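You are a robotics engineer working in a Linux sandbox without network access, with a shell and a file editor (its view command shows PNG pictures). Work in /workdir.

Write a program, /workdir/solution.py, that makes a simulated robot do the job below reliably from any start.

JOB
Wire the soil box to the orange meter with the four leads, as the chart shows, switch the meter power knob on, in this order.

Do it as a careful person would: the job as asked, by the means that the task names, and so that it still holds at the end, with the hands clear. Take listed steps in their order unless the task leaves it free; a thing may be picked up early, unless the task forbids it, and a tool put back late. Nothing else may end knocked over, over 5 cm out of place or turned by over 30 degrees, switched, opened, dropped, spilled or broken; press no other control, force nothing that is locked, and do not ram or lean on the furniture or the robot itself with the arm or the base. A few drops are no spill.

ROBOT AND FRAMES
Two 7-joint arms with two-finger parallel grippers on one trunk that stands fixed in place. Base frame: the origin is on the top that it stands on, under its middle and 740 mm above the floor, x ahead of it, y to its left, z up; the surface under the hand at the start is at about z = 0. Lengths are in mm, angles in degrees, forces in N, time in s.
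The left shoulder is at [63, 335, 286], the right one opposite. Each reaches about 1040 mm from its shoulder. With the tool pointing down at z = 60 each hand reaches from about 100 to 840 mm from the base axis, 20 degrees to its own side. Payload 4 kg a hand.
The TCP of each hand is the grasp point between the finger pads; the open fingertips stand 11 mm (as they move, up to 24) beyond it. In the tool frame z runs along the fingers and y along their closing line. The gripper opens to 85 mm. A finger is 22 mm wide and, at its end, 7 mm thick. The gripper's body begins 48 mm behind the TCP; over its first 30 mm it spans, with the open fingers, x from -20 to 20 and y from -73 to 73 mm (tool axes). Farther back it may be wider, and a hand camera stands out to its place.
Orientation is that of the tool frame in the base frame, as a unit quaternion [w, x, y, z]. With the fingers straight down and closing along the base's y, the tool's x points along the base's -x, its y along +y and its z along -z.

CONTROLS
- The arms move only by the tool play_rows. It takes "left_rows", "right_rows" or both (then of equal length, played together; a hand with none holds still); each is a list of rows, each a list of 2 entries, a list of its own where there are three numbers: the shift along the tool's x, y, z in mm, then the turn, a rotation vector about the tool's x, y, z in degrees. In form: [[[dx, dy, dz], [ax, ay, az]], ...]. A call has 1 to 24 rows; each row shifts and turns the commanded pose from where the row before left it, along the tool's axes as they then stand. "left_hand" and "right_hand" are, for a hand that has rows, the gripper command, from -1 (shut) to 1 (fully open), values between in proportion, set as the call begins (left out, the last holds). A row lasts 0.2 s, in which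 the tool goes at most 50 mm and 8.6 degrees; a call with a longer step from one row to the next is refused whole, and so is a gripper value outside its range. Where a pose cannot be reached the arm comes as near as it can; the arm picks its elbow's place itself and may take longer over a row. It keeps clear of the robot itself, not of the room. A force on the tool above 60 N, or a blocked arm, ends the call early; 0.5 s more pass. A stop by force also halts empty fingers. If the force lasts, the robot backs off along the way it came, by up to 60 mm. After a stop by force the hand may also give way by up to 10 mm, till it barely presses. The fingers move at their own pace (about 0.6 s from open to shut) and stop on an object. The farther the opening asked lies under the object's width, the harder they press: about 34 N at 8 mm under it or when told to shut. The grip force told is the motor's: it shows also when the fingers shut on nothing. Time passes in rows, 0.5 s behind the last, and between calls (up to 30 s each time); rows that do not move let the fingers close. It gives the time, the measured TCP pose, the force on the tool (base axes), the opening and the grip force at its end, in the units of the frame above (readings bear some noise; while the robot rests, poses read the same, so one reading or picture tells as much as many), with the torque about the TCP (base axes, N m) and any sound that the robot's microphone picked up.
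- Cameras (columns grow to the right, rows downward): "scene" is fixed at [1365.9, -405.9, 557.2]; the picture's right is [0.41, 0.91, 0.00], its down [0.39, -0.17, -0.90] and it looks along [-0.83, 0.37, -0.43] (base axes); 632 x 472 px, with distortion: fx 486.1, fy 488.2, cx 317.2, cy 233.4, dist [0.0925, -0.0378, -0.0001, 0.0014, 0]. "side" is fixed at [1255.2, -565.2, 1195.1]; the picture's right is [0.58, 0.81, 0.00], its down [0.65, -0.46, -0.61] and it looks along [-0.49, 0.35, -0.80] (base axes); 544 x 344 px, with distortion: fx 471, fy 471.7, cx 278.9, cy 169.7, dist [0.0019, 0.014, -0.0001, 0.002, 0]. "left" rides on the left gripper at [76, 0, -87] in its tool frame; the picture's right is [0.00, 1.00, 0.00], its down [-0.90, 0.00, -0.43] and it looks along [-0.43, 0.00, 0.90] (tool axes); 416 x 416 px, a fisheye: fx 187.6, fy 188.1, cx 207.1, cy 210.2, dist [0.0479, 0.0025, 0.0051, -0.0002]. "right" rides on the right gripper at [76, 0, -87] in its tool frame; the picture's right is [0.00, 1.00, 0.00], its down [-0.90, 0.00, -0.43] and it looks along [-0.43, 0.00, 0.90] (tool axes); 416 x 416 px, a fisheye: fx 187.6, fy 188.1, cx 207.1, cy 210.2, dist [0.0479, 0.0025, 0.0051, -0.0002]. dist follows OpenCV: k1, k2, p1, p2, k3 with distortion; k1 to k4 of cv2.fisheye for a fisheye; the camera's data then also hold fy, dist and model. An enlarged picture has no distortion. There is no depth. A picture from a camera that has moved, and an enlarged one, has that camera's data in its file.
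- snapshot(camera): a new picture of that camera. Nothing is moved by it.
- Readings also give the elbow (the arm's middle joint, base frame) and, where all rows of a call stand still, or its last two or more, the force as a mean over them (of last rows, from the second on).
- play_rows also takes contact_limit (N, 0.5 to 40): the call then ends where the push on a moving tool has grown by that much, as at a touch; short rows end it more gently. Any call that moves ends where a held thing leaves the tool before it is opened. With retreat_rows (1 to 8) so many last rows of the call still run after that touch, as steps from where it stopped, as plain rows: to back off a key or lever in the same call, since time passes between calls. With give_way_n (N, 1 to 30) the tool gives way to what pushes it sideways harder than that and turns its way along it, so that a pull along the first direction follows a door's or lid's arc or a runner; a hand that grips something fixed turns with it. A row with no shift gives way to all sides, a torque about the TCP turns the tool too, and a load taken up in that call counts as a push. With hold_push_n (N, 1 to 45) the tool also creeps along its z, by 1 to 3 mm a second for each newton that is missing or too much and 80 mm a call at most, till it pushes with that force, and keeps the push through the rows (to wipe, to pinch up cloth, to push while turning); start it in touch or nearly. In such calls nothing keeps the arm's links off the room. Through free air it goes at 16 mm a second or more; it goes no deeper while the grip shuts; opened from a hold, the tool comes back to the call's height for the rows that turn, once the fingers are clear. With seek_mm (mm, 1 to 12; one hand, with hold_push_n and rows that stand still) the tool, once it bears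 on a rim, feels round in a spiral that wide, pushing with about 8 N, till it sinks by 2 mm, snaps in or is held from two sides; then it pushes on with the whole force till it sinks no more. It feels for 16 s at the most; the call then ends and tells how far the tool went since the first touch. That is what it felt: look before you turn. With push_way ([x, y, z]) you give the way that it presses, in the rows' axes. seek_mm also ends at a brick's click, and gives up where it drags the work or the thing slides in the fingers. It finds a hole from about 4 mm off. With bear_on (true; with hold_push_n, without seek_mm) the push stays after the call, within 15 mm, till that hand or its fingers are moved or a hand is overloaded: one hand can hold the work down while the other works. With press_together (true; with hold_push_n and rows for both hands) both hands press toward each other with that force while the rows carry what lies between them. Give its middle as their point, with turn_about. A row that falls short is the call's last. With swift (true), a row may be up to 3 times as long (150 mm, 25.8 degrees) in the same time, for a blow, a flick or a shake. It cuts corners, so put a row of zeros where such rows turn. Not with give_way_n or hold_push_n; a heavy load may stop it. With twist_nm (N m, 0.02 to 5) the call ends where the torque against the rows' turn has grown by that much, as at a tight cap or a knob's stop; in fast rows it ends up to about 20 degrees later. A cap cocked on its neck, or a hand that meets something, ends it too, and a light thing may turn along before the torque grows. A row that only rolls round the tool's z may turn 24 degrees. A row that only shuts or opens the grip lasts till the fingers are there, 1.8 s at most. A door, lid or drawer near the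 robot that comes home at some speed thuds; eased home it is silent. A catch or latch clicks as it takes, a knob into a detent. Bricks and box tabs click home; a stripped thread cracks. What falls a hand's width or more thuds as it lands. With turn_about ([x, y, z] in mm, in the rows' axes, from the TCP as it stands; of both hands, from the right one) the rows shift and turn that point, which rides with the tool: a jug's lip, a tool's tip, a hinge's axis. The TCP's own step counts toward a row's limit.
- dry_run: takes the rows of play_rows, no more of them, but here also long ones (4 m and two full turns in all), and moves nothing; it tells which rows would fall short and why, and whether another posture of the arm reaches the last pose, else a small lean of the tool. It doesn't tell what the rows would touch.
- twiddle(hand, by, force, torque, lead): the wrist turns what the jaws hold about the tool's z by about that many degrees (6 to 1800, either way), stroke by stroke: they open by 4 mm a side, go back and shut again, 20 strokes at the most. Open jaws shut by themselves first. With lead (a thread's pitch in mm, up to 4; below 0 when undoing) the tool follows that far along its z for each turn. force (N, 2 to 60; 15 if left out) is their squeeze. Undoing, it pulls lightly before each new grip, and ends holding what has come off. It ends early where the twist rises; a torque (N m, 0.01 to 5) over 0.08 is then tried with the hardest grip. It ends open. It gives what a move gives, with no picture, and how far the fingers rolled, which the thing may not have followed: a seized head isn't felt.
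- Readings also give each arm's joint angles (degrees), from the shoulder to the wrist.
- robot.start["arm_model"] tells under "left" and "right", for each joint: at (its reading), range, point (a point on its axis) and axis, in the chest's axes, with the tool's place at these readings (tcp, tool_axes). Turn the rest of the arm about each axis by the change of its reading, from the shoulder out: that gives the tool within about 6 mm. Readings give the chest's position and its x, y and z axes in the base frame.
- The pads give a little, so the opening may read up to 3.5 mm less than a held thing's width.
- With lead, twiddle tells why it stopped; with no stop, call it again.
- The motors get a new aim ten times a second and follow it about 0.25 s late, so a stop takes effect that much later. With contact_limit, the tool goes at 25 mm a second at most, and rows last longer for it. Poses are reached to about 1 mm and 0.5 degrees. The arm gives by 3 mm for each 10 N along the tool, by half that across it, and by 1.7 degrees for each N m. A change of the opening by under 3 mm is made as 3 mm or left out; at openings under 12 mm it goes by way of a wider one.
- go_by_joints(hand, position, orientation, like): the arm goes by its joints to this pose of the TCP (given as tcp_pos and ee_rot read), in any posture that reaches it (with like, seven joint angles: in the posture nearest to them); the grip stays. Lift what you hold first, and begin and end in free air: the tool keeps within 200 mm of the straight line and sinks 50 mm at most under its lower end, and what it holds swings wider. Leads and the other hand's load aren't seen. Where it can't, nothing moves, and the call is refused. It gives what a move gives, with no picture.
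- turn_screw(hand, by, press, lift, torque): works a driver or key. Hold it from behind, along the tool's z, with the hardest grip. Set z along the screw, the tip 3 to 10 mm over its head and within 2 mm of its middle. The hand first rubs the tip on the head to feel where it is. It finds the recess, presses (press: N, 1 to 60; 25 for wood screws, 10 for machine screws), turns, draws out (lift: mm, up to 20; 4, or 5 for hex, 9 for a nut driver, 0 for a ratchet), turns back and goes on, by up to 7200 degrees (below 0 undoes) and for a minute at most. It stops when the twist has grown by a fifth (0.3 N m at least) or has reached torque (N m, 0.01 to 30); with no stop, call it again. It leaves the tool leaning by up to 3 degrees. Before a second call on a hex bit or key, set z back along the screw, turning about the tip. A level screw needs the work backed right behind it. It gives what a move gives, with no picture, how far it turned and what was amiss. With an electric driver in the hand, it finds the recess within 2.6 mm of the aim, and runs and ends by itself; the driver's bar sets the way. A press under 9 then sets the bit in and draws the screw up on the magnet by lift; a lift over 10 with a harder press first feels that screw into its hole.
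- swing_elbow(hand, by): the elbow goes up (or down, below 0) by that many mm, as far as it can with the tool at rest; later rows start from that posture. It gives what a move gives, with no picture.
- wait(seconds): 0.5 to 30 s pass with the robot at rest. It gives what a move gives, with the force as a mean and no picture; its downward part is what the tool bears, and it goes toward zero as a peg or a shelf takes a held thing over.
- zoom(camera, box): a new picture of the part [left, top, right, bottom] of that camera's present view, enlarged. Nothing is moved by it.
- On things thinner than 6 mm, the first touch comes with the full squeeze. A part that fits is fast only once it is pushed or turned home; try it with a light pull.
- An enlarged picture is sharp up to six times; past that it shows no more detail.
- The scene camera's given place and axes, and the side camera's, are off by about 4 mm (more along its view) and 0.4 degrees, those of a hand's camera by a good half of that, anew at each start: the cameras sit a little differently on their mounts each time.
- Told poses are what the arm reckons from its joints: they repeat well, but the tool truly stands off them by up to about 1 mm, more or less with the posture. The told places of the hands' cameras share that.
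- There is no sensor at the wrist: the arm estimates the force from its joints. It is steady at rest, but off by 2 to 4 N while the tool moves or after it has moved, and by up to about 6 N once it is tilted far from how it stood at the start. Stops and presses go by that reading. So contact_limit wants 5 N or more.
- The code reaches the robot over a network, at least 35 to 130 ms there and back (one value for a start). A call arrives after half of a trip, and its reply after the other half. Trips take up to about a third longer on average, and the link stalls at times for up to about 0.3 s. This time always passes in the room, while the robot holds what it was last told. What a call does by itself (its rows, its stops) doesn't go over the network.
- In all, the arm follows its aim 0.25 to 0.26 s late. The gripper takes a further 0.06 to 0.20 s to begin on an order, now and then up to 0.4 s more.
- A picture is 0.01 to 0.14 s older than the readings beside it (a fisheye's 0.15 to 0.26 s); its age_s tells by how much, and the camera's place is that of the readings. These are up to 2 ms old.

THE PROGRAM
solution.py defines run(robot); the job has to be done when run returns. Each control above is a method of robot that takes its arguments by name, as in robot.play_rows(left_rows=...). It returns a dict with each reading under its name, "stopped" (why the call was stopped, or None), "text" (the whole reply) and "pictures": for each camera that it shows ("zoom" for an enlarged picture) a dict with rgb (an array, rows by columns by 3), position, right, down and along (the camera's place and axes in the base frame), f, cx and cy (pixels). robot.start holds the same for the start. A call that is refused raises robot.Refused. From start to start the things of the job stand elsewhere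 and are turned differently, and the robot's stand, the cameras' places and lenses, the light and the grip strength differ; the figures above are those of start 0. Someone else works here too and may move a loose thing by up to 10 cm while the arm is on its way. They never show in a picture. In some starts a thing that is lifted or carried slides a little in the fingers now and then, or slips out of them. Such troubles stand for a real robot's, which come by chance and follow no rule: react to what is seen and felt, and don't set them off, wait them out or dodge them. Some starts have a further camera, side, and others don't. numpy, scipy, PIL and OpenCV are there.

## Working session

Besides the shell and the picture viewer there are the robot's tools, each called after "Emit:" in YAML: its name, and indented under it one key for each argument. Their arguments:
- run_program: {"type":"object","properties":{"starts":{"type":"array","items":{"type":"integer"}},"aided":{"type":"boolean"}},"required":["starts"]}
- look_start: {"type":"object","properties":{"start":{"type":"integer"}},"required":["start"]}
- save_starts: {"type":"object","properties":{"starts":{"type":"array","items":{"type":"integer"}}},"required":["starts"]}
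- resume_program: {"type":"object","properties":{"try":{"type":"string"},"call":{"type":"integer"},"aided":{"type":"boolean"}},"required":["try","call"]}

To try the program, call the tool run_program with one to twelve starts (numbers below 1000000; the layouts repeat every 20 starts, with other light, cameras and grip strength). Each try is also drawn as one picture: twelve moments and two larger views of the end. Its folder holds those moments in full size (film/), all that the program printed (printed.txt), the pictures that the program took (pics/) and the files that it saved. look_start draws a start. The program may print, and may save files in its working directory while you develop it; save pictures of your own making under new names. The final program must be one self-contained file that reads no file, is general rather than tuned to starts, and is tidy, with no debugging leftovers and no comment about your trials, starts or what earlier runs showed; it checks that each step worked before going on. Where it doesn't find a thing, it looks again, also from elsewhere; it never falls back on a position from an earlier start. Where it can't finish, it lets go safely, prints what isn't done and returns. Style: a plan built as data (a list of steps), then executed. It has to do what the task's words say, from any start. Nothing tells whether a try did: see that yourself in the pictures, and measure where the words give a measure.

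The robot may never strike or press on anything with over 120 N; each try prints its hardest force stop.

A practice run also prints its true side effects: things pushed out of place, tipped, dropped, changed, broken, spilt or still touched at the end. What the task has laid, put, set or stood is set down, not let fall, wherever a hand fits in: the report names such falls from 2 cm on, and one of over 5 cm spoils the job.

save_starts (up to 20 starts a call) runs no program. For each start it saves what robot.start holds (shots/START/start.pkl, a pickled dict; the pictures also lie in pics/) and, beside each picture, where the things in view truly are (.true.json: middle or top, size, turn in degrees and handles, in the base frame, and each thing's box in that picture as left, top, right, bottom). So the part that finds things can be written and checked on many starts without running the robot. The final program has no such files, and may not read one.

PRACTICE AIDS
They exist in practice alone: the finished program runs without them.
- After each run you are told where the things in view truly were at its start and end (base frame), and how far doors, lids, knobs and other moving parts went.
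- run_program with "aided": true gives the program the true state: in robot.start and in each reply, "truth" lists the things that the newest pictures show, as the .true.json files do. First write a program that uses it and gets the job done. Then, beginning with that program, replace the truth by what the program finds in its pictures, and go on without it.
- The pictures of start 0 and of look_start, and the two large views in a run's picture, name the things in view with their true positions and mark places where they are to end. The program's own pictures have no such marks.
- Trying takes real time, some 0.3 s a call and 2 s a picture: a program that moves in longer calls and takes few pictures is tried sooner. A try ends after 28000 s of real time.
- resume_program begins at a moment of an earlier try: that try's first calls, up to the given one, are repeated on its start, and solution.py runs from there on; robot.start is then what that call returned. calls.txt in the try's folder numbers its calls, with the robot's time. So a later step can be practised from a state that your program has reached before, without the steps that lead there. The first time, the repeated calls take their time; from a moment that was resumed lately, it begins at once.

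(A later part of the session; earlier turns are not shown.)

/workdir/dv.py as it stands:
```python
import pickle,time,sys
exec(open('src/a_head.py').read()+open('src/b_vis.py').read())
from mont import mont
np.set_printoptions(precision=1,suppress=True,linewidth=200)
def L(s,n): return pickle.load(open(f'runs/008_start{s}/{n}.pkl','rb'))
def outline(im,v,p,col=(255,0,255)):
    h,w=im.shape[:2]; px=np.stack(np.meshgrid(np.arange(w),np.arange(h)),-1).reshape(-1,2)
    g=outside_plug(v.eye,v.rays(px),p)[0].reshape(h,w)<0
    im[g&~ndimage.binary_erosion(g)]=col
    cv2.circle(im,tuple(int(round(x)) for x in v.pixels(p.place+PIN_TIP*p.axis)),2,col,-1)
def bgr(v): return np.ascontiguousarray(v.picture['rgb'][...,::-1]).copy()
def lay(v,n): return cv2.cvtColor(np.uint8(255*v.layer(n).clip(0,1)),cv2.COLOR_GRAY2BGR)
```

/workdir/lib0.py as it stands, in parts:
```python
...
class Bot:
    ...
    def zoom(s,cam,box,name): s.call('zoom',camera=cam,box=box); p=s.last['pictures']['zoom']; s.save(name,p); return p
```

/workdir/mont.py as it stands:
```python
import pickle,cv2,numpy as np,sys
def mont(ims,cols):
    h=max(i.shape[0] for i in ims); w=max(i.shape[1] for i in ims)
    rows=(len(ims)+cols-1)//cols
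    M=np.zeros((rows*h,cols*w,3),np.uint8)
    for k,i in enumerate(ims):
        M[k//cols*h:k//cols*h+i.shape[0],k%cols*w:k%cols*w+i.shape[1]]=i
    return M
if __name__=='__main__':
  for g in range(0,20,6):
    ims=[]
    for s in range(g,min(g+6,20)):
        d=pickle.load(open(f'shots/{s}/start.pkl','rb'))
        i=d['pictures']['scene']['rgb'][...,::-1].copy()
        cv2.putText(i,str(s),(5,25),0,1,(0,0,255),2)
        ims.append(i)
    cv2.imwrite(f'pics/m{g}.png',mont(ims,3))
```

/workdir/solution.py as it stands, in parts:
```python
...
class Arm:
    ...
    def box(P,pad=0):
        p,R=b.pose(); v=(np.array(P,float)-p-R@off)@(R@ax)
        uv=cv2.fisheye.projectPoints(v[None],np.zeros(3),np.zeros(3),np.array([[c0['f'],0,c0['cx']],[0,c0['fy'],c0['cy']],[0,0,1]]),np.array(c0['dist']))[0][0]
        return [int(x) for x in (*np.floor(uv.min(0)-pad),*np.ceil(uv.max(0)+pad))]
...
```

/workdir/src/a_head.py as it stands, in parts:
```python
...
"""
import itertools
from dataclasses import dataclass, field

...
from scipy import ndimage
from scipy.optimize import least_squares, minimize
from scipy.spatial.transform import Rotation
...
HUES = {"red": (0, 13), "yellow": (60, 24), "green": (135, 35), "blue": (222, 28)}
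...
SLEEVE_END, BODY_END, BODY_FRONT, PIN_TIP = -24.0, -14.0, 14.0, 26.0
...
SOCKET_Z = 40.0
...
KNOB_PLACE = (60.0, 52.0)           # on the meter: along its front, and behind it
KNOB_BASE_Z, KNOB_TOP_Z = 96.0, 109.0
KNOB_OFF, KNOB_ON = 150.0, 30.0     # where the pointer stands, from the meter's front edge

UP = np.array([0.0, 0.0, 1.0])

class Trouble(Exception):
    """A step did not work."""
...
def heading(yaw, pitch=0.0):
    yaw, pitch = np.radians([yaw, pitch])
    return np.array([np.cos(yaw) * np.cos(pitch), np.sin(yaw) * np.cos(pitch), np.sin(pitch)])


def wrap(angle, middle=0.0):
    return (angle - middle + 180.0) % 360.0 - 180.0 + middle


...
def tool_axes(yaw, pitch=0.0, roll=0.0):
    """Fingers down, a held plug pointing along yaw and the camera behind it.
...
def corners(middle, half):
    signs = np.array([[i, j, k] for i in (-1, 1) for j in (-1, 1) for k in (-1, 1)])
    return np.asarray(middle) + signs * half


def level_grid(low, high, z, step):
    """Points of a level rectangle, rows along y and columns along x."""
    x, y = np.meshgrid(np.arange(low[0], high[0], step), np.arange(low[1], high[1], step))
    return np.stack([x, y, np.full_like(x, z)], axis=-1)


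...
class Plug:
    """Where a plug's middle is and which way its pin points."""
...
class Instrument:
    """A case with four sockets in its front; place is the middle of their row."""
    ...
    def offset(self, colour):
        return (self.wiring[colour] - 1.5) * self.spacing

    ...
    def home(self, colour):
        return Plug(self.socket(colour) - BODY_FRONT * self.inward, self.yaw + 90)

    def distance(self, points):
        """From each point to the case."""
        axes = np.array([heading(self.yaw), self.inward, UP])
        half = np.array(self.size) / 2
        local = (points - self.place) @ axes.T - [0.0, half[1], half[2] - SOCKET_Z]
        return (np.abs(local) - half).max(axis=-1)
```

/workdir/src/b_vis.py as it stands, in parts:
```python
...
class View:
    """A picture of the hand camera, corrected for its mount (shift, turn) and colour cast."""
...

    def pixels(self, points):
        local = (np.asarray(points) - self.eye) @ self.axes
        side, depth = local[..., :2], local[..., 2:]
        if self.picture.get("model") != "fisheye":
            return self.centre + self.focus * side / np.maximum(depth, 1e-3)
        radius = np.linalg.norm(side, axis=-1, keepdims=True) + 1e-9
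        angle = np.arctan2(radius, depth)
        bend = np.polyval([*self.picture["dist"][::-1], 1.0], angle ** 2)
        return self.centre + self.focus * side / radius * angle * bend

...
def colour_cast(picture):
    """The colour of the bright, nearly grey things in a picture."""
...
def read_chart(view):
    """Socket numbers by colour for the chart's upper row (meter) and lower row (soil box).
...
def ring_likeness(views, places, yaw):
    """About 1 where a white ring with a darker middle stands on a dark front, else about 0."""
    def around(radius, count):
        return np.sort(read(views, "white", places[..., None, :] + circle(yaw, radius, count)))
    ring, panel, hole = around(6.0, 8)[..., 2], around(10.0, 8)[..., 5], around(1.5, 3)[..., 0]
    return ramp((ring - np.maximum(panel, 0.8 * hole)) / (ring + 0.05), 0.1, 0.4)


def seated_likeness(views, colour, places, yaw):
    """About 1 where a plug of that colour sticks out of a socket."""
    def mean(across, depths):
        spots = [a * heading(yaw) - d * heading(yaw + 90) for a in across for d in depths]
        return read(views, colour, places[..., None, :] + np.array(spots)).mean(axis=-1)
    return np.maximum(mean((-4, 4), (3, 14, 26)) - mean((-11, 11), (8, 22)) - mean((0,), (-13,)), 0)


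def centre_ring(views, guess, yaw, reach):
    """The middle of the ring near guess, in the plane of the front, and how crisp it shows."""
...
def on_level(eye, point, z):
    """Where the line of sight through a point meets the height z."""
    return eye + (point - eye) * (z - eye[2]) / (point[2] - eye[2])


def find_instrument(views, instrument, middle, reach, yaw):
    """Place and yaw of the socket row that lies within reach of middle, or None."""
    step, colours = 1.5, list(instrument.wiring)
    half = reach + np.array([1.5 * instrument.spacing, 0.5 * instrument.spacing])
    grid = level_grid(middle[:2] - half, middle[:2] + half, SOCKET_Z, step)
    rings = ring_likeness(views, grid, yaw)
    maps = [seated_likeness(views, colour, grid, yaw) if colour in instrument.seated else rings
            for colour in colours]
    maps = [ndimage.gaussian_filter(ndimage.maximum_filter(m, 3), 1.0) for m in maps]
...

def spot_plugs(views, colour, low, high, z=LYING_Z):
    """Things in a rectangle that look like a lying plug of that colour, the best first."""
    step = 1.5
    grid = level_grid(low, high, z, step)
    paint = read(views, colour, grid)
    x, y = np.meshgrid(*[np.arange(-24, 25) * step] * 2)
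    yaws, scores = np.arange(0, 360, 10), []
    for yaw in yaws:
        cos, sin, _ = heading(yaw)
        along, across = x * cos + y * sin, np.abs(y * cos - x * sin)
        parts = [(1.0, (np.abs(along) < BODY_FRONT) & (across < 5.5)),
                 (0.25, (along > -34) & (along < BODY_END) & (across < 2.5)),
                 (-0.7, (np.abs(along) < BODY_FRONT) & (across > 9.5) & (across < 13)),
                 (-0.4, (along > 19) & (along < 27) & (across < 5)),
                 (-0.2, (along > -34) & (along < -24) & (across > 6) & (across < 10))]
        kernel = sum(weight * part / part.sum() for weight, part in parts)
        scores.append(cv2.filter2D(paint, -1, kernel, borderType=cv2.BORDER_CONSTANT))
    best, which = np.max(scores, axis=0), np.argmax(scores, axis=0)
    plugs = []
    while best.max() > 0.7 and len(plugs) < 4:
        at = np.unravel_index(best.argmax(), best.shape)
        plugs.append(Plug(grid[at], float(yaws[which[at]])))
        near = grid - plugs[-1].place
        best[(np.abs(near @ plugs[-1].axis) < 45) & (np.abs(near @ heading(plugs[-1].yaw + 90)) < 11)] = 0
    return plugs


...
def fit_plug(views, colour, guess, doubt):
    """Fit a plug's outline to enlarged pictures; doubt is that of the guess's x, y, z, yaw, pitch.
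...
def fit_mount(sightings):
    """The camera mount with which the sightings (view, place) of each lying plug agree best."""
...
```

```bash
cd /workdir; python3 - <<'E'
s=open('src/b_vis.py').read()
a=s.index('def find_instrument'); b=s.index('def spot_plugs')
s=s[:a]+'''def spot_instrument(views, instrument, low, high):
    """Rough place and yaw of an instrument whose sockets lie in a rectangle, or None."""
    step, colours = 1.5, list(instrument.wiring)
    grid = level_grid(low, high, SOCKET_Z, step)
    best, found = 2.3, None
    for facing in instrument.yaw + np.array([0, -25, 25]):
        rings = ring_likeness(views, grid, facing)
        maps = [seated_likeness(views, colour, grid, facing) if colour in instrument.seated else rings
                for colour in colours]
        maps = [ndimage.gaussian_filter(ndimage.maximum_filter(m, 3), 1.0) for m in maps]
        for yaw in facing + np.arange(-13, 13.5, 1.0):
            shifts = [-instrument.offset(colour) * heading(yaw)[1::-1] / step for colour in colours]
            total = sum(ndimage.shift(m, np.round(shift), order=0) for m, shift in zip(maps, shifts))
            if total.max() > best:
                best, found = total.max(), (grid.reshape(-1, 3)[total.argmax()], yaw)
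        if best > 3.3:
            break
    return found


def measure_instrument(view, instrument):
    """Refine an instrument's place and yaw; gives the colours whose sockets show as expected."""
    found = {}
    for colour in instrument.wiring:
        if colour in instrument.seated:
            plug, match = fit_plug([view], colour, instrument.home(colour), (5, 5, 0.01, 0.3, 0.01))
            if match > GOOD_MATCH:
                found[colour] = plug.place + BODY_FRONT * plug.axis
        else:
            ring, crisp = centre_ring([view], instrument.socket(colour), instrument.yaw, 5.0)
            if crisp > CRISP_RING:
                found[colour] = on_level(view.eye, ring, SOCKET_Z)
    if len(found) < 3:
        return set()

    def misses(pose):
        return np.array([pose[:2] + instrument.offset(colour) * heading(pose[2])[:2] - socket[:2]
                         for colour, socket in found.items()])
    weights = np.array([[0.4 if colour in instrument.seated else 1.0] for colour in found])
    pose = least_squares(lambda pose: (weights * misses(pose)).ravel(), [*instrument.place[:2], instrument.yaw],
                         loss="soft_l1", f_scale=0.5).x
    instrument.place, instrument.yaw = np.array([*pose[:2], SOCKET_Z]), pose[2]
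    return {colour for colour, miss in zip(found, misses(pose)) if np.linalg.norm(miss) < 3.0}


def measure_knob(view, guess):
    """The knob's middle, at its top, and the direction of its white pointer; or None."""
    grid = level_grid(guess[:2] - 28, guess[:2] + 28, KNOB_BASE_Z, 0.4)
    patches, count = ndimage.label(view.read("dark", grid) > 0.7)
    if not count:
        return None
    knob = ndimage.binary_fill_holes(patches == np.bincount(patches[patches > 0]).argmax())
    knob = ndimage.binary_opening(knob, iterations=6)
    if not 450 < knob.sum() * 0.4 ** 2 < 1100:
        return None
    middle = np.array([*grid[knob].mean(axis=0)[:2], KNOB_TOP_Z])
    angles = np.arange(360)
    spokes = np.array([np.outer(np.arange(5, 13), heading(angle)) for angle in angles])
    light = ndimage.gaussian_filter1d(view.read("white", middle + spokes).mean(axis=1), 4, mode="wrap")
    if light.max() < 2 * np.median(light):
        return None
    return middle, float(light.argmax())


'''+s[b:]
s=s.replace('''    def pixels(self, points):''','''    def moved(self, turn, origin):
        """The same picture in a frame that is turned about origin."""
        view = copy.copy(self)
        view.eye, view.axes = turn @ (self.eye - origin), turn @ self.axes
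        return view

    def pixels(self, points):''')
open('src/b_vis.py','w').write(s)
s=open('src/a_head.py').read()
s=s.replace("import itertools","import copy\nimport itertools").replace("import least_squares, minimize","import least_squares")
s=s.replace('''UP = np.array''','''GOOD_MATCH = 0.68                   # overlap of a plug's outline with its colour
CRISP_RING = 0.2

# The hand: where the shut fingertips end, and its half sizes (x, y) at several z of the tool.
FINGERTIP = 24.0
HAND_Z, HAND_X, HAND_Y = (-78, -58, -41, -20, -5, 24), (22, 20, 20, 20, 12, 11), (60, 57, 49, 39, 30, 17)
GRIP_PITCH = 6.0                    # keeps the knuckles off the front that a plug goes into
GRIP_BEHIND = 3.0                   # the pads' middle lies this far behind the body's
PLUG_OPENING = 20.0
YAW_RANGE = (-25.0, 290.0)          # of the right tool, with the elbow turned inward
ELBOW_INWARD = [50, 28, 57, 110, -42, 50, -80]

# Where things are looked for, and the poses (TCP, yaw, pitch) to look from.
WORK_LOW, WORK_HIGH = np.array([180.0, -400.0]), np.array([940.0, 0.0])
CHART_VIEWS = [((560, -230, 260), 90, 55), ((620, -200, 300), 90, 50), ((500, -200, 300), 80, 50)]
BENCH_VIEWS = [((560, -270, 200), 90, 30), ((470, -290, 230), 90, 22), ((660, -290, 230), 90, 22)]

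TOUCH = 6.0                         # N, ends a guarded move
HARDEST_PUSH = 48.0                 # N, on a plug
TRIES = 5

UP = np.array''')
open('src/a_head.py','w').write(s)
E
cat > src/c_job.py <<'E'

# ---------------------------------------------------------------- robot

class Arm:
    """One arm, with the pose that it has been told to hold."""

    def __init__(self, robot, side):
        self.robot, self.side, self.reading = robot, side, robot.start
        self.place, self.axes = self.measured()

    def read(self, name):
        return np.array(self.reading[f"{self.side}_{name}"], float)

    def measured(self):
        return self.read("tcp_pos"), Rotation.from_quat(np.roll(self.read("ee_rot"), -1)).as_matrix()

    def row(self, shift, turn=(0.0, 0.0, 0.0)):
        """The row for a shift in the base frame and a turn in the tool's, noted as played."""
        row = [(self.axes.T @ shift).tolist(), list(turn)]
        self.place = self.place + shift
        self.axes = self.axes @ Rotation.from_rotvec(turn, degrees=True).as_matrix()
        return row

    def still(self, count=1):
        return [self.row(np.zeros(3))] * count

    def play(self, rows, opening=None, **options):
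        """Gives whether the call was stopped; only a call that feels for something may be."""
        hand = {} if opening is None else {f"{self.side}_hand": 2 * opening / 85 - 1}
        self.reading = self.robot.play_rows(**{f"{self.side}_rows": rows}, **hand, **options)
        stopped = self.reading["stopped"]
        if stopped or "hold_push_n" in options:
            self.place, self.axes = self.measured()
        if stopped and (not options or "left the tool" in stopped):
            raise Trouble(stopped)
        return bool(stopped)

    def move(self, place, axes=None, step=30.0, settle=False, **options):
        """Go straight to a pose; gives whether a touch ended the move."""
        axes = self.axes if axes is None else axes
        shift = np.asarray(place, float) - self.place
        turn = Rotation.from_matrix(self.axes.T @ axes).as_rotvec(degrees=True)
        count = int(np.ceil(max(1, np.linalg.norm(shift) / step, np.linalg.norm(turn) / 8)))
        rows = [self.row(shift / count, (turn / count).tolist()) for _ in range(count)] + self.still(settle)
        return any(self.play(rows[i:i + 24], **options) for i in range(0, len(rows), 24))

    def reach(self, place, axes=None, within=2.5, **options):
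        """Go to a pose in free air, and check that the tool got there."""
        axes = self.axes if axes is None else axes
        for _ in range(3):
            self.move(place, axes, settle=True, **options)
            at, stands = self.measured()
            miss = np.linalg.norm(at - place)
            lean = np.degrees(Rotation.from_matrix(axes.T @ stands).magnitude())
            if miss < within and lean < 1.2:
                return
            self.place, self.axes = at, stands
        if miss > 6 or lean > 4:
            raise Trouble(f"the {self.side} hand doesn't get to {np.round(place)}")

    def swing(self, place, yaw, pitch=0.0, roll=0.0, **options):
        """Like reach, but a wide turn goes the way round that the wrist allows."""
        forward = -self.axes[:, 0]
        now = wrap(np.degrees(np.arctan2(forward[1], forward[0])), np.mean(YAW_RANGE))
        if abs(yaw - now) > 150:
            self.move((self.place + place) / 2, tool_axes((yaw + now) / 2), **options)
        self.reach(place, tool_axes(yaw, pitch, roll), **options)

    def rise(self, z, **options):
        self.move([*self.place[:2], max(z, self.place[2])], **options)

    def grip(self, opening):
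        self.play(self.still(), opening=opening)
        return float(self.read("width"))


class Camera:
    """The camera on the right hand."""

    def __init__(self, robot, arm):
        self.robot, self.arm, self.lens = robot, arm, robot.start["pictures"]["right"]
        self.mount, self.white = np.zeros(6), colour_cast(self.lens)
        place, axes = arm.measured()
        self.in_tool = View(self.lens).moved(axes.T, place)

    def whole(self):
        return View(self.robot.snapshot(camera="right")["pictures"]["right"], self.mount, self.white)

    def close_up(self, points):
        """An enlarged picture that shows these points."""
        place, axes = self.arm.measured()
        pixels = self.in_tool.pixels((points - place) @ axes)
        size = self.lens["rgb"].shape[0]
        low = np.clip(np.floor(pixels.min(axis=0)), 0, size - 40)
        high = np.clip(np.ceil(pixels.max(axis=0)), low + 40, size)
        reply = self.robot.zoom(camera="right", box=[int(edge) for edge in (*low, *high)])
        return View(reply["pictures"]["zoom"], self.mount, self.white)

    def look_down(self, eye, yaw, points, **options):
        """Bring the camera to eye, with the fingers down, and show these points."""
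        self.arm.swing(eye - tool_axes(yaw) @ self.in_tool.eye, yaw, within=5, **options)
        return self.close_up(points)


def hand_outline(camera):
    """Points on the outside of the hand and its camera, in the tool frame."""
    points = [corners(camera.in_tool.eye, 20.0)]
    for z in np.arange(HAND_Z[0], HAND_Z[-1] + 1, 3.0):
        points.append(corners([0, 0, z], [np.interp(z, HAND_Z, HAND_X), np.interp(z, HAND_Z, HAND_Y), 0]))
    return np.concatenate(points)


# ---------------------------------------------------------------- the job

class Job:
    def __init__(self, robot):
        self.robot = robot
        self.right, self.left = Arm(robot, "right"), Arm(robot, "left")
        self.left_rest = self.left.measured()
        self.camera = Camera(robot, self.right)
        self.outline = hand_outline(self.camera)
        self.meter = Instrument("meter", 50.0, (220.0, 132.0, 87.0))
        self.box = Instrument("soil box", 70.0, (270.0, 80.0, 70.0))
        self.instruments = (self.meter, self.box)
        self.loose = {}             # colour -> its plugs that lie about, the innermost first
        self.taken_from = None      # where the plug in the hand lay
        self.backing = None         # the instrument that the left hand stands behind

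    # ---- looking

    def get_ready(self):
        place, yaw, _ = BENCH_VIEWS[1]
        arm, axes = self.right, tool_axes(yaw)
        orientation = np.roll(Rotation.from_matrix(axes).as_quat(), 1).tolist()
        arm.reading = self.robot.go_by_joints(hand="right", position=list(place), orientation=orientation,
                                              like=ELBOW_INWARD)
        arm.place, arm.axes = arm.measured()
        arm.reach(place, axes, within=5, opening=85)

    def study_chart(self):
        for place, yaw, pitch in CHART_VIEWS:
            self.right.swing(place, yaw, pitch, within=5)
            rows = read_chart(self.camera.close_up(corners([550, 150, 150], [270, 50, 90])))
            if rows:
                self.meter.wiring, self.box.wiring = rows
                return
        raise Trouble("the chart can't be read")

    def survey(self, colours=(), first=0):
        """Find both instruments, and the loose plugs of these colours; notes plugs that came out."""
        wanted, self.loose = list(self.instruments), {colour: [] for colour in colours}
        for place, yaw, pitch in BENCH_VIEWS[first:] + BENCH_VIEWS[:first]:
            self.right.swing(place, yaw, pitch, within=5, opening=85)
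            views = [self.camera.close_up(corners([place[0] + side, -250, 20], [150, 120, 0]))
                     for side in (-130, 130)]
            wanted = [instrument for instrument in wanted if not self.locate(instrument, views)]
            for colour in colours:
                self.note_plugs(colour, views)
            if not wanted and all(len(self.loose[colour]) >= self.open_ends(colour) for colour in colours):
                return
        if wanted:
            raise Trouble(f"the {wanted[0].name} isn't found")

    def open_ends(self, colour):
        return sum(colour not in instrument.seated for instrument in self.instruments)

    def locate(self, instrument, views):
        for search in (False, True):
            if search:
                rough = spot_instrument([self.camera.whole(), *views], instrument, WORK_LOW, WORK_HIGH)
                if rough is None:
                    return False
                instrument.place, instrument.yaw = rough
            if instrument.place is not None:
                view = self.camera.close_up(corners(instrument.place, [1.5 * instrument.spacing + 35, 35, 15]))
                instrument.as_expected = measure_instrument(view, instrument)
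                if len(instrument.as_expected) >= 3:
                    return True
        return False

    def lying_plugs(self, colour, views):
        """The plugs of a colour that these views show, other than those in sockets."""
        seated = [instrument.home(colour) for instrument in self.instruments if colour in instrument.seated]
        plugs = []
        for guess in spot_plugs(views, colour, WORK_LOW, WORK_HIGH):
            if all(np.linalg.norm(on_level(views[0].eye, guess.place, SOCKET_Z) - plug.place) > 20 for plug in seated):
                plug, match = max((fit_plug([view], colour, guess, (5, 5, 0.01, 10, 0.01)) for view in views),
                                  key=lambda fit: fit[1])
                if match > GOOD_MATCH - 0.08:
                    plugs.append(plug)
        return plugs

    def note_plugs(self, colour, views):
        known = self.loose[colour]
        for plug in self.lying_plugs(colour, views):
            if all(np.linalg.norm(plug.place - other.place) > 11 for other in known):
                known.append(plug)
        known.sort(key=lambda plug: -plug.place[1])

    def calibrate(self):
        """Find how the camera sits on its mount, from the plugs as seen from three sides."""
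        self.survey(HUES)
        plugs = [(colour, plug) for colour in HUES for plug in self.loose[colour]]
        if len(plugs) < 3:
            raise Trouble("the leads aren't found")
        middle = np.mean([plug.place for _, plug in plugs], axis=0)
        sightings = [[] for _ in plugs]
        for yaw, ahead in ((180, 0), (90, 0), (0, 0), (0, 100)):
            self.right.swing(middle + ahead * heading(yaw) + 140 * UP, yaw, within=5)
            view = self.camera.close_up(corners(middle, [135, 100, 0]))
            for group, (colour, guess) in zip(sightings, plugs):
                plug, match = fit_plug([view], colour, guess, (5, 5, 0.01, 10, 0.01))
                if match > 0.8:
                    group.append((view, plug.place))
        self.camera.mount = fit_mount([group for group in sightings if len(group) > 2])

    def wiring_steps(self):
        """Inner plugs first, so that no lead is laid over a plug that still lies loose.

        A lead's first plug goes to the instrument nearer to it.
        """
        self.survey(HUES)
        steps = []
        for colour, plugs in self.loose.items():
            if not plugs:
                raise Trouble(f"the {colour} lead isn't found")
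            ends = sorted(self.instruments, key=lambda instrument: np.linalg.norm(instrument.place - plugs[0].place))
            steps += [(-plug.place[1], colour, end) for plug, end in zip((plugs[0], plugs[-1]), ends)]
        return [(colour, end) for _, colour, end in sorted(steps, key=lambda step: step[0])]

    # ---- taking a plug

    def measure_plug(self, colour, guess):
        """A close look from two sides."""
        yaw = float(np.clip(wrap(guess.yaw, np.mean(YAW_RANGE)), *YAW_RANGE))
        views = [self.camera.look_down(guess.place + 215 * UP + side * heading(yaw + 90), yaw,
                                       corners(guess.place, [50, 50, 0]), opening=PLUG_OPENING)
                 for side in (-40, 40)]
        plug, match = fit_plug(views, colour, guess, (5, 5, 5, 10, 8))
        if match < GOOD_MATCH:
            raise Trouble(f"the {colour} plug isn't where it was seen")
        if abs(plug.pitch) < 4:
            plug.pitch = 0.0
        return plug, views

    def grasp_pose(self, plug):
        """Where the fingertips go, and the yaw, pitch and roll with which the hand is clear."""
        yaw = wrap(plug.yaw, np.mean(YAW_RANGE))
        tips = plug.place - GRIP_BEHIND * plug.axis

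        def cost(roll):
            axes = tool_axes(yaw, GRIP_PITCH + plug.pitch, roll)
            points = tips + (self.outline - [0, 0, FINGERTIP - 4]) @ axes.T
            clearance = min(instrument.distance(points).min() for instrument in self.instruments)
            return abs(roll) + 10 * max(0.0, 2 - clearance)
        return tips, (yaw, GRIP_PITCH + plug.pitch, min(range(-18, 19), key=cost))

    def take(self, colour, guess):
        """Pick a plug up; gives how it sits in the hand."""
        arm = self.right
        plug, views = self.measure_plug(colour, guess)
        tips, angles = self.grasp_pose(plug)
        down = tool_axes(*angles)[:, 2]
        arm.swing(tips - 105 * down, *angles)
        arm.reach(tips - 38 * down, within=1.0)
        if arm.move(tips - 16 * down, step=3, contact_limit=TOUCH):
            arm.move(arm.place + 0.6 * UP)
        width = arm.grip(0)
        self.taken_from = arm.measured()
        if not 9.5 < width < 13.5:
            raise Trouble(f"the fingers shut to {width:.1f} mm on the {colour} plug")
        place, axes = self.taken_from
        held = Plug(tool_axes(0, GRIP_PITCH) @ axes.T @ (plug.place - place), 0.0)
        arm.move(arm.place - 50 * down, step=15, settle=True)
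        return self.look_at_hand(colour, held)[0]

    def look_at_hand(self, colour, held):
        """How the plug sits now, in the frame of a hand that holds it level along x; and the picture."""
        place, axes = self.right.measured()
        level = tool_axes(0, GRIP_PITCH) @ axes.T
        view = self.camera.close_up(place + corners(held.place + [14, 0, 0], [42, 14, 0]) @ level)
        held, match = fit_plug([view.moved(level, place)], colour, held, (3, 2, 0.01, 1, 6))
        if self.right.read("width") < 8 or match < 0.5:
            raise Trouble(f"the {colour} plug isn't in the hand")
        if abs(held.pitch) > 14 or not -3 < held.place[0] - 2 < 9:
            raise Trouble(f"the {colour} plug sits badly in the hand")
        return held, view

    # ---- plugging it in

    def aim(self, held, socket, instrument, gap):
        """The pose with which the held pin stands gap before a socket."""
        roll = -np.clip((socket[0] - 660) / 8, 0, 25)       # far out the wrist has to lean inward
        axes = tool_axes(instrument.yaw + 90, GRIP_PITCH - held.pitch, roll)
        tip = tool_axes(0, GRIP_PITCH).T @ (held.place + PIN_TIP * held.axis)
        return socket - gap * instrument.inward - axes @ tip, axes

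    def depth(self, held, socket, instrument):
        """How far the held pin is in the socket."""
        place, axes = self.right.measured()
        tip = place + axes @ tool_axes(0, GRIP_PITCH).T @ (held.place + PIN_TIP * held.axis)
        return (tip - socket) @ instrument.inward

    def line_up(self, colour, held, socket, instrument, gap):
        """Stand before the socket and see both it and the plug afresh."""
        self.right.reach(*self.aim(held, socket, instrument, gap), step=15, within=1.5)
        held, view = self.look_at_hand(colour, held)
        ring, crisp = centre_ring([view], socket, instrument.yaw, 7.0)
        if crisp < CRISP_RING:
            raise Trouble(f"the {colour} socket of the {instrument.name} isn't where it was seen")
        return held, on_level(view.eye, ring, SOCKET_Z)

    def back_up(self, instrument, socket):
        """Set the shut left fingers against the instrument's back, in line with the socket."""
        arm, inward, depth = self.left, instrument.inward, instrument.size[1]
        axes = tool_axes(instrument.yaw + 90, np.interp(depth, [80, 130], [-22, -14]),
                         -np.clip((socket[0] - 580) / 7, 0, 36))
        touching = socket + (depth + HAND_X[-1]) * inward - FINGERTIP * axes[:, 2]
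        arm.reach(touching + 25 * inward + 120 * UP, axes, within=5, opening=0)
        self.backing = instrument
        arm.reach(touching + 14 * inward)
        if not arm.move(touching - 20 * inward, step=4, contact_limit=TOUCH):
            raise Trouble(f"the left hand doesn't find the back of the {instrument.name}")

    def stand_off(self):
        if self.backing:
            inward, self.backing = self.backing.inward, None
            self.left.move(self.left.measured()[0] + 15 * inward)
            self.left.move(self.left.place + 20 * inward + 120 * UP)

    def squeeze(self, inward, right, left):
        """Both hands step toward each other; gives whether something snapped."""
        reading = self.robot.play_rows(right_rows=[self.right.row(right * inward)],
                                       left_rows=[self.left.row(-left * inward)])
        self.right.reading = self.left.reading = reading
        if reading["stopped"]:
            for arm in (self.right, self.left):
                arm.place, arm.axes = arm.measured()
            raise Trouble(reading["stopped"])
        return "snap" in reading["text"]

    def press_home(self, held, socket, instrument):
        """Feel the pin into the socket and push till it snaps; gives whether it did."""
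        arm, inward = self.right, instrument.inward
        arm.move(self.aim(held, socket, instrument, -9)[0], step=3, contact_limit=TOUCH)
        snapped = "snap" in arm.reading["text"]
        if not snapped:
            arm.play(arm.still(3), hold_push_n=10, seek_mm=4, push_way=(arm.axes.T @ inward).tolist())
            snapped = "snap" in arm.reading["text"]
        for _ in range(20):
            push = -arm.read("ft_force") @ inward
            if snapped or push > (HARDEST_PUSH if self.depth(held, socket, instrument) > 4 else 15):
                break
            snapped = self.squeeze(inward, 2.5, 2.0)
        leads = [(arm.place - arm.measured()[0]) @ inward, (self.left.measured()[0] - self.left.place) @ inward]
        for _ in range(2):
            self.squeeze(inward, *(-np.clip(leads, 0, 60) / 2))
        return snapped

    def plug_in(self, colour, held, instrument):
        arm, socket = self.right, instrument.socket(colour)
        place, axes = self.aim(held, socket, instrument, 55)
        arm.move(place + 25 * UP, axes, step=25)
        held, socket = self.line_up(colour, held, socket, instrument, 14)
        self.back_up(instrument, socket)
        for _ in range(3):
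            held, socket = self.line_up(colour, held, socket, instrument, 6)
            arm.reach(*self.aim(held, socket, instrument, 3), within=1.0)
            if self.press_home(held, socket, instrument):
                break
            arm.move(arm.place - 18 * instrument.inward, step=6)
        else:
            raise Trouble(f"the {colour} plug doesn't go into the {instrument.name}")
        instrument.seated.add(colour)
        self.taken_from = None
        arm.grip(PLUG_OPENING + 4)
        arm.move(arm.place - 75 * arm.axes[:, 2])
        self.stand_off()

    def let_go(self):
        """Lay a held plug down where it came from, and take both hands out of the way."""
        arm, spot, self.taken_from = self.right, self.taken_from, None
        if spot is not None and arm.grip(0) > 8 and np.linalg.norm(arm.place - spot[0]) > 5:
            arm.move(arm.place + 25 * arm.axes[:, 0], step=10)
            arm.rise(spot[0][2] + 50)
            arm.move(spot[0] - 50 * spot[1][:, 2], spot[1], step=20)
            arm.move(spot[0], step=5, contact_limit=TOUCH)
        arm.grip(max(PLUG_OPENING + 4, float(arm.read("width"))))
        arm.move(arm.place - max(0.0, 150 - arm.place[2]) * arm.axes[:, 2])
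        self.stand_off()

    def connect(self, colour, instrument):
        for attempt in range(TRIES):
            try:
                self.survey([colour], first=attempt % len(BENCH_VIEWS))
                if not self.loose[colour]:
                    raise Trouble(f"no loose {colour} plug is found")
                self.plug_in(colour, self.take(colour, self.loose[colour][0]), instrument)
                return
            except Trouble as trouble:
                print(f"Trying again: {trouble}")
                self.let_go()
        raise Trouble(f"the {colour} lead isn't in the {instrument.name}")

    def check_wiring(self):
        unseen = {(colour, instrument.name) for instrument in self.instruments for colour in HUES}
        for first in range(len(BENCH_VIEWS)):
            self.survey(first=first)
            unseen -= {(colour, instrument.name) for instrument in self.instruments
                       for colour in instrument.as_expected}
            if not unseen:
                return
        raise Trouble(f"plugs that aren't seen home: {sorted(unseen)}")

    # ---- the knob

    def find_knob(self):
        meter = self.meter
        guess = meter.place + KNOB_PLACE[0] * heading(meter.yaw) + KNOB_PLACE[1] * meter.inward
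        guess[2] = KNOB_BASE_Z
        for height in (190, 230):
            view = self.camera.look_down(guess + height * UP, meter.yaw + 90, corners(guess, [35, 35, 0]), opening=30)
            knob = measure_knob(view, guess)
            if knob:
                return knob
        raise Trouble("the knob isn't found")

    def switch_on(self):
        arm = self.right
        self.left.reach(*self.left_rest, within=5)
        for attempt in range(4):
            top, pointer = self.find_knob()
            pointer = wrap(pointer, self.meter.yaw + 90)
            to_go = pointer - self.meter.yaw - KNOB_ON
            if to_go < 8:
                return
            if attempt == 3:
                break
            arm.swing(top + (FINGERTIP + 15) * UP, pointer, within=1.2)
            if not arm.move(top + (FINGERTIP - 10) * UP, step=4, contact_limit=TOUCH) and 7 < arm.grip(0) < 15:
                arm.move(arm.place, tool_axes(pointer - to_go - 2), twist_nm=1.0 + 0.4 * attempt)
            arm.grip(26)
            arm.rise(top[2] + 70)
        raise Trouble("the knob doesn't turn to ON")

    def withdraw(self):
        place, yaw, pitch = BENCH_VIEWS[0]
        self.right.swing(np.add(place, 60 * UP), yaw, pitch, within=5)


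def run(robot):
    job = Job(robot)
    plan = [("get ready", job.get_ready),
            ("read the chart", job.study_chart),
            ("calibrate the hand camera", job.calibrate),
            ("order the leads", lambda: plan.extend(rest_of_plan(job)))]
    done = 0
    try:
        while done < len(plan):
            plan[done][1]()
            print(f"Done: {plan[done][0]}")
            done += 1
    except (Trouble, robot.Refused) as trouble:
        print(f"Stopped: {trouble}")
        print("Not done: " + "; ".join(name for name, _ in plan[done:]))
        job.let_go()


def rest_of_plan(job):
    steps = [(f"plug the {colour} lead into the {instrument.name}", partial(job.connect, colour, instrument))
             for colour, instrument in job.wiring_steps()]
    return steps + [("check the wiring", job.check_wiring),
                    ("switch the meter on", job.switch_on),
                    ("take the hands away", job.withdraw)]
E
sed -i 's/^from dataclasses import dataclass, field/from dataclasses import dataclass, field\nfrom functools import partial/; s/^    seated: set = field(default_factory=set) .*/&\n    as_expected: set = field(default_factory=set)  # colours whose sockets last looked right/' src/a_head.py
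cat > src/z_dbg.py <<'E'

# ======== DEBUG
import pickle as _pk, traceback as _tb, builtins as _b, time as _t
np.set_printoptions(precision=1,suppress=True,linewidth=200)
_LOG=open('log.txt','w'); _S=dict(n=0,clock=0,truth=None,calls=0); _PICS=[]
def log(*a): _LOG.write(f"[{_S['clock']:.0f}s c{_S['calls']} p{_S['n']}] "+' '.join(f'{x:.2f}' if isinstance(x,(float,np.floating)) else str(x) for x in a)+'\n'); _LOG.flush()
def print(*a):
    log('>>',*a)
    if not str(a[0]).startswith('Done'): _b.print(f"[{_S['clock']:.0f}]",*[str(x)[:110] for x in a])
Plug.__repr__=lambda p:f'P{p.place} y{p.yaw:.1f} p{p.pitch:.1f}'
Instrument.__repr__=lambda i:i.name
class _R:
    def __init__(s,r): s.r=r; s.start=r.start; s.Refused=r.Refused
    def __getattr__(s,n):
        def f(**k):
            r=getattr(s.r,n)(**k); _S['calls']+=1; _S['clock']=r.get('clock',_S['clock'])
            if r.get('pictures'):
                for pic in r['pictures'].values():
                    _S['n']+=1; _PICS.append(({**pic,'rgb':cv2.imencode('.png',pic['rgb'])[1]},r.get('truth')))
                _S['truth']=r.get('truth')
            heard=[l[:90] for l in r['text'].split('\n') if l.startswith('heard') or 'short' in l or 'went since' in l]
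            if r.get('stopped') or heard: log('   !',(r.get('stopped') or '')[:70],heard)
            return r
        return f
def _truth(name,place):
    T=[t for t in (_S['truth'] or []) if t['name']==name]
    if not T: return ''
    t=min(T,key=lambda t:np.linalg.norm(np.array(t['centre'])-place)); return f"TRUE {t['centre']} y{t['yaw']+90} t{t['tilt']}"
def _wrap(owner,name,fmt):
    f=owner[name] if isinstance(owner,dict) else getattr(owner,name)
    def g(*a,**k):
        r=f(*a,**k)
        try:
            m=fmt(r,*a,**k)
            if m is not None: log(name,*m)
        except Exception as e: log(name,'fmt error',e)
        return r
    if isinstance(owner,dict): owner[name]=g
    else: setattr(owner,name,g)
_G=globals()
_wrap(_G,'fit_plug',lambda r,v,c,g,d:_S.update(match=r[1]))
_wrap(_G,'centre_ring',lambda r,*a:_S.update(crisp=r[1]))
_wrap(_G,'fit_mount',lambda r,s:(np.round(r,2).tolist(),len(s)))
_wrap(_G,'spot_instrument',lambda r,v,i,*a:(i,r and r[0],r and r[1]))
_wrap(_G,'measure_instrument',lambda r,v,i:(i,i.place[:2],i.yaw,'missing',set(HUES)-r))
_wrap(_G,'measure_knob',lambda r,*a:(r,))
_wrap(Job,'survey',lambda r,j,*a,**k:(j.loose,))
_wrap(Job,'measure_plug',lambda r,j,c,g:(c,r[0],_S['match'],_truth(c+' plug',r[0].place)))
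_wrap(Job,'grasp_pose',lambda r,j,p:(np.array(r[1]),))
_wrap(Job,'look_at_hand',lambda r,j,c,h:(r[0],_S['match'],j.right.read('width')))
_wrap(Job,'line_up',lambda r,j,c,h,s,i,g:(r[1]-s,_S['crisp'],_truth(c+' plug',s)))
_wrap(Job,'back_up',lambda r,j,i,s:((j.left.measured()[0]+24*j.left.axes[:,2]-s),))
_wrap(Job,'depth',lambda r,j,h,s,i:_S.setdefault('d',[]).append(f"{r:.1f}/{-j.right.read('ft_force')@i.inward:.0f}"))
_wrap(Job,'press_home',lambda r,j,h,s,i:(r,' '.join(_S.pop('d',[])),'end',float(j.depth(h,s,i)),_S.pop('d') and ''))
_run=run
def run(robot):
    t0=_t.time()
    try: _run(_R(robot))
    except Exception: _b.print(_tb.format_exc()[-900:]); log(_tb.format_exc())
    _b.print('end',_S['clock'],'real',round(_t.time()-t0))
    _pk.dump(_PICS,open('pics.pkl','wb'))
E
cat > build.sh <<'E'
#!/bin/bash
cd /workdir; cat src/a_head.py src/b_vis.py src/c_job.py > main.py
if [ "$1" = final ]; then cp main.py solution.py; else cat main.py src/z_dbg.py > solution.py; fi
python3 -c "import ast;ast.parse(open('/workdir/solution.py').read())"; wc -l main.py
E
chmod +x build.sh; ./build.sh
cat > t2.py <<'E'
from dv import *
import kin
for s in (4,7,9,11,14):
    W=colour_cast(L(s,'over')[0])
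    for n in ('grip','front'):
        p,r=L(s,n); place=np.array(r['right_tcp_pos']); axes=Rotation.from_quat(np.roll(r['right_ee_rot'],-1)).as_matrix()
        v=View(p,white=W); lv=tool_axes(0,6)@axes.T
        q,m=fit_plug([v.moved(lv,place)],'green',Plug(np.array([3.,0,-21]),0.),(3,2,.01,1,6)); print(s,n,q.place,round(q.yaw,1),round(q.pitch,1),round(m,2),end=' | ')
    print(centre_ring([v],np.array([485,-131.,40]),0,7))
E
python3 t2.py
```

```text
913 main.py
4 grip [  3.3   1.4 -21. ] 0.4 6.7 0.83 | 4 front [  4.6   1.6 -21. ] 0.7 6.4 0.68 | (array([ 483.3, -131. ,   40.6]), np.float32(0.9227497))
7 grip [  2.6   0.7 -21. ] 0.2 1.9 0.8 | 7 front [  3.2  -0.3 -21. ] 0.3 2.7 0.71 | (array([ 480.8, -131. ,   41.3]), np.float32(0.653008))
9 grip [  6.3   2.  -21. ] 0.3 2.1 0.86 | 9 front [  6.9   1.2 -21. ] 0.5 2.2 0.66 | (array([ 484. , -131. ,   42.4]), np.float32(0.920999))
11 grip [  2.6   1.4 -21. ] 0.1 4.8 0.83 | 11 front [  3.5   1.  -21. ] 0.8 6.4 0.7 | (array([ 484.1, -131. ,   40.3]), np.float32(0.91215515))
14 grip [  2.7   3.1 -21. ] 1.0 -1.3 0.83 | 14 front [  4.3   2.9 -21. ] 0.8 -0.3 0.7 | (array([ 482.9, -131. ,   39.8]), np.float32(0.8798541))
```

```bash
cd /workdir; python3 - <<'E'
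s=open('src/c_job.py').read()
s=s.replace('''        held, match = fit_plug([view.moved(level, place)], colour, held, (3, 2, 0.01, 1, 6))
''','''        turned, match = fit_plug([view.moved(level, place)], colour, held, (3, 2, 0.01, 1, 6))
        if abs(turned.pitch - held.pitch) > 4:
            held = turned
        else:
            held, match = fit_plug([view.moved(level, place)], colour, held, (3, 2, 0.01, 1, 0.01))
''')
open('src/c_job.py','w').write(s)
E
./build.sh
```

```text
917 main.py
```

Emit:
run_program:
  starts: [0,1,7]
  aided: true

```text
start 0: the program ran to its end; ended at 234 s after 184 calls; force stops 0; side effects: none; picture: runs/009_start0/film.png
truly, at the start (base frame, mm): red lead middle [310.0, -225.0, 6.0]; red plug middle [473.0, -235.0, 10.0], turned -86.0 degrees; red plug middle [471.0, -195.0, 10.0], turned -87.0 degrees; yellow lead middle [826.0, -221.0, 6.0]; yellow plug middle [662.0, -226.0, 10.0], turned 85.0 degrees; yellow plug middle [666.0, -186.0, 10.0], turned 85.0 degrees; green lead middle [314.0, -305.0, 6.0]; green plug middle [478.0, -315.0, 10.0], turned -86.0 degrees; green plug middle [476.0, -275.0, 10.0], turned -87.0 degrees; blue lead middle [819.0, -300.0, 6.0]; blue plug middle [655.0, -306.0, 10.0], turned 85.0 degrees; blue plug middle [658.0, -266.0, 10.0], turned 85.0 degrees; meter power knob middle [470.0, -78.0, 97.0], turned to 0.0 degrees (shut 0.0, open 120.0); resistivity meter middle [410.0, -65.0, 44.0], turned 0.0 degrees; wiring chart middle [559.0, 196.0, 133.0], turned 0.0 degrees; left lead tray middle [342.0, -263.0, 4.0], turned 3.0 degrees
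truly, at the end (base frame, mm): red lead middle [280.0, -250.0, 13.0]; red plug middle [449.0, -236.0, 10.0], turned -84.0 degrees; red plug middle [335.0, -142.0, 40.0], turned 0.0 degrees; yellow lead middle [777.0, -243.0, 11.0]; yellow plug middle [633.0, -220.0, 10.0], turned 62.0 degrees; yellow plug middle [663.0, -150.0, 40.0], turned 1.0 degrees; green lead middle [314.0, -305.0, 6.0]; green plug middle [478.0, -315.0, 10.0], turned -86.0 degrees; green plug middle [476.0, -275.0, 10.0], turned -87.0 degrees; blue lead middle [818.0, -302.0, 6.0]; blue plug middle [655.0, -305.0, 10.0], turned 85.0 degrees; blue plug middle [658.0, -265.0, 10.0], turned 84.0 degrees; meter power knob middle [470.0, -78.0, 97.0], turned to 0.0 degrees (shut 0.0, open 120.0); right lead tray middle [793.0, -257.0, 4.0], turned -5.0 degrees; soil box middle [696.0, -94.0, 35.0], turned 2.0 degrees; resistivity meter middle [410.0, -65.0, 44.0], turned 0.0 degrees
truly, parts that move: meter power knob turns from 0 (shut) to 120 (open) degrees: 0 at the start, 0 to 0 on the way, 0 at the end
[148] Trying again: the yellow plug isn't where it was seen
[165] Trying again: the yellow plug isn't where it was seen
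[190] Trying again: stopped in row 5 (right hand): the arm was blocked; the commanded pose is now the measured one
[214] Trying again: the yellow plug isn't where it was seen
[231] Trying again: the yellow plug isn't where it was seen
[232] Stopped: the yellow lead isn't in the meter
[232] Not done: plug the yellow lead into the meter; plug the red lead into the soil box; plug the blue lead into th
end 234.0 real 391

start 1: the program ran to its end; ended at 408 s after 320 calls; force stops 0; side effects: none; picture: runs/009_start1/film.png
truly, at the start (base frame, mm): red lead middle [302.0, -200.0, 6.0]; red plug middle [465.0, -217.0, 10.0], turned -89.0 degrees; red plug middle [464.0, -177.0, 10.0], turned -89.0 degrees; yellow lead middle [805.0, -192.0, 6.0]; yellow plug middle [642.0, -213.0, 10.0], turned 90.0 degrees; yellow plug middle [642.0, -173.0, 10.0], turned 90.0 degrees; green lead middle [303.0, -280.0, 6.0]; green plug middle [466.0, -297.0, 10.0], turned -89.0 degrees; green plug middle [465.0, -257.0, 10.0], turned -89.0 degrees; blue lead middle [804.0, -272.0, 6.0]; blue plug middle [642.0, -293.0, 10.0], turned 90.0 degrees; blue plug middle [642.0, -253.0, 10.0], turned 90.0 degrees; meter power knob middle [470.0, -78.0, 97.0], turned to 0.0 degrees (shut 0.0, open 120.0); wiring chart middle [560.0, 200.0, 133.0], turned 0.0 degrees; resistivity meter middle [410.0, -65.0, 44.0], turned 0.0 degrees; left lead tray middle [332.0, -240.0, 4.0], turned 1.0 degrees
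truly, at the end (base frame, mm): red lead middle [458.0, -295.0, 18.0]; red plug middle [597.0, -160.0, 39.0], turned 2.0 degrees; red plug middle [330.0, -139.0, 40.0], turned -1.0 degrees; yellow lead middle [544.0, -290.0, 16.0]; yellow plug middle [430.0, -141.0, 40.0], turned -1.0 degrees; yellow plug middle [667.0, -152.0, 40.0], turned 2.0 degrees; green lead middle [305.0, -287.0, 6.0]; green plug middle [467.0, -299.0, 10.0], turned -78.0 degrees; green plug middle [466.0, -260.0, 10.0], turned -97.0 degrees; blue lead middle [806.0, -280.0, 6.0]; blue plug middle [644.0, -290.0, 10.0], turned 81.0 degrees; blue plug middle [643.0, -246.0, 10.0], turned 86.0 degrees; meter power knob middle [466.0, -78.0, 97.0], turned to 0.0 degrees (shut 0.0, open 120.0); soil box middle [700.0, -96.0, 35.0], turned 2.0 degrees; wiring chart middle [560.0, 200.0, 133.0], turned 0.0 degrees; right lead tray middle [776.0, -230.0, 4.0], turned -1.0 degrees
truly, parts that move: meter power knob turns from 0 (shut) to 120 (open) degrees: 0 at the start, 0 to 0 on the way, 0 at the end
[150] Trying again: the yellow plug isn't where it was seen
[167] Trying again: the yellow plug isn't where it was seen
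[192] Trying again: stopped in row 5 (right hand): the arm was blocked; the commanded pose is now the measured one
[220] Trying again: the yellow plug isn't where it was seen
[290] Trying again: the fingers shut to 0.3 mm on the red plug
[310] Trying again: the fingers shut to 2.6 mm on the red plug
[334] Trying again: the fingers shut to 3.2 mm on the red plug
[362] Trying again: the red plug isn't in the hand
[401] Trying again: stopped in row 3 (right hand): the held thing left the tool; the commanded pose is now the measu
[406] Stopped: the red lead isn't in the soil box
[406] Not done: plug the red lead into the soil box; plug the blue lead into the soil box; plug the green lead into 
end 407.7 real 821

start 7: the program ran to its end; ended at 485 s after 379 calls; force stops 0; side effects: none; picture: runs/009_start7/film.png
truly, at the start (base frame, mm): red lead middle [310.0, -206.0, 6.0]; red plug middle [471.0, -236.0, 10.0], turned -94.0 degrees; red plug middle [474.0, -196.0, 10.0], turned -94.0 degrees; yellow lead middle [808.0, -226.0, 6.0]; yellow plug middle [645.0, -238.0, 10.0], turned 87.0 degrees; yellow plug middle [647.0, -198.0, 10.0], turned 87.0 degrees; green lead middle [305.0, -286.0, 6.0]; green plug middle [466.0, -316.0, 10.0], turned -94.0 degrees; green plug middle [468.0, -276.0, 10.0], turned -94.0 degrees; blue lead middle [804.0, -305.0, 6.0]; blue plug middle [641.0, -318.0, 10.0], turned 87.0 degrees; blue plug middle [643.0, -278.0, 10.0], turned 87.0 degrees; meter power knob middle [466.0, -74.0, 97.0], turned to 0.0 degrees (shut 0.0, open 120.0); resistivity meter middle [406.0, -60.0, 44.0], turned -1.0 degrees; left lead tray middle [337.0, -248.0, 4.0], turned -4.0 degrees; wiring chart middle [532.0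, 201.0, 133.0], turned 0.0 degrees
truly, at the end (base frame, mm): red lead middle [468.0, -278.0, 18.0]; red plug middle [600.0, -134.0, 40.0], turned -1.0 degrees; red plug middle [323.0, -133.0, 40.0], turned -2.0 degrees; yellow lead middle [585.0, -253.0, 32.0]; yellow plug middle [423.0, -137.0, 40.0], turned -2.0 degrees; yellow plug middle [670.0, -136.0, 40.0], turned -1.0 degrees; green lead middle [602.0, -284.0, 18.0]; green plug middle [739.0, -137.0, 40.0], turned -2.0 degrees; green plug middle [472.0, -139.0, 40.0], turned -3.0 degrees; blue lead middle [842.0, -287.0, 11.0]; blue plug middle [704.0, -209.0, 10.0], turned 46.0 degrees; blue plug middle [810.0, -139.0, 40.0], turned -2.0 degrees; meter power knob middle [460.0, -74.0, 97.0], turned to 0.0 degrees (shut 0.0, open 120.0); right lead tray middle [777.0, -261.0, 4.0], turned -4.0 degrees; soil box middle [706.0, -82.0, 35.0], turned -1.0 degrees; wiring chart middle [532.0, 201.0, 133.0], turned 0.0 degrees
truly, parts that move: meter power knob turns from 0 (shut) to 120 (open) degrees: 0 at the start, 0 to 0 on the way, 0 at the end
[356] Trying again: the green plug isn't where it was seen
[412] Trying again: the right hand doesn't get to [ 812. -209.  138.]
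[429] Trying again: the right hand doesn't get to [ 824. -209.  138.]
[447] Trying again: the right hand doesn't get to [ 790. -213.  138.]
[464] Trying again: the right hand doesn't get to [ 821. -207.  138.]
[481] Trying again: the right hand doesn't get to [ 818. -211.  138.]
[483] Stopped: the blue lead isn't in the meter
[483] Not done: plug the blue lead into the meter; check the wiring; switch the meter on; take the hands away
end 484.7 real 1089
```

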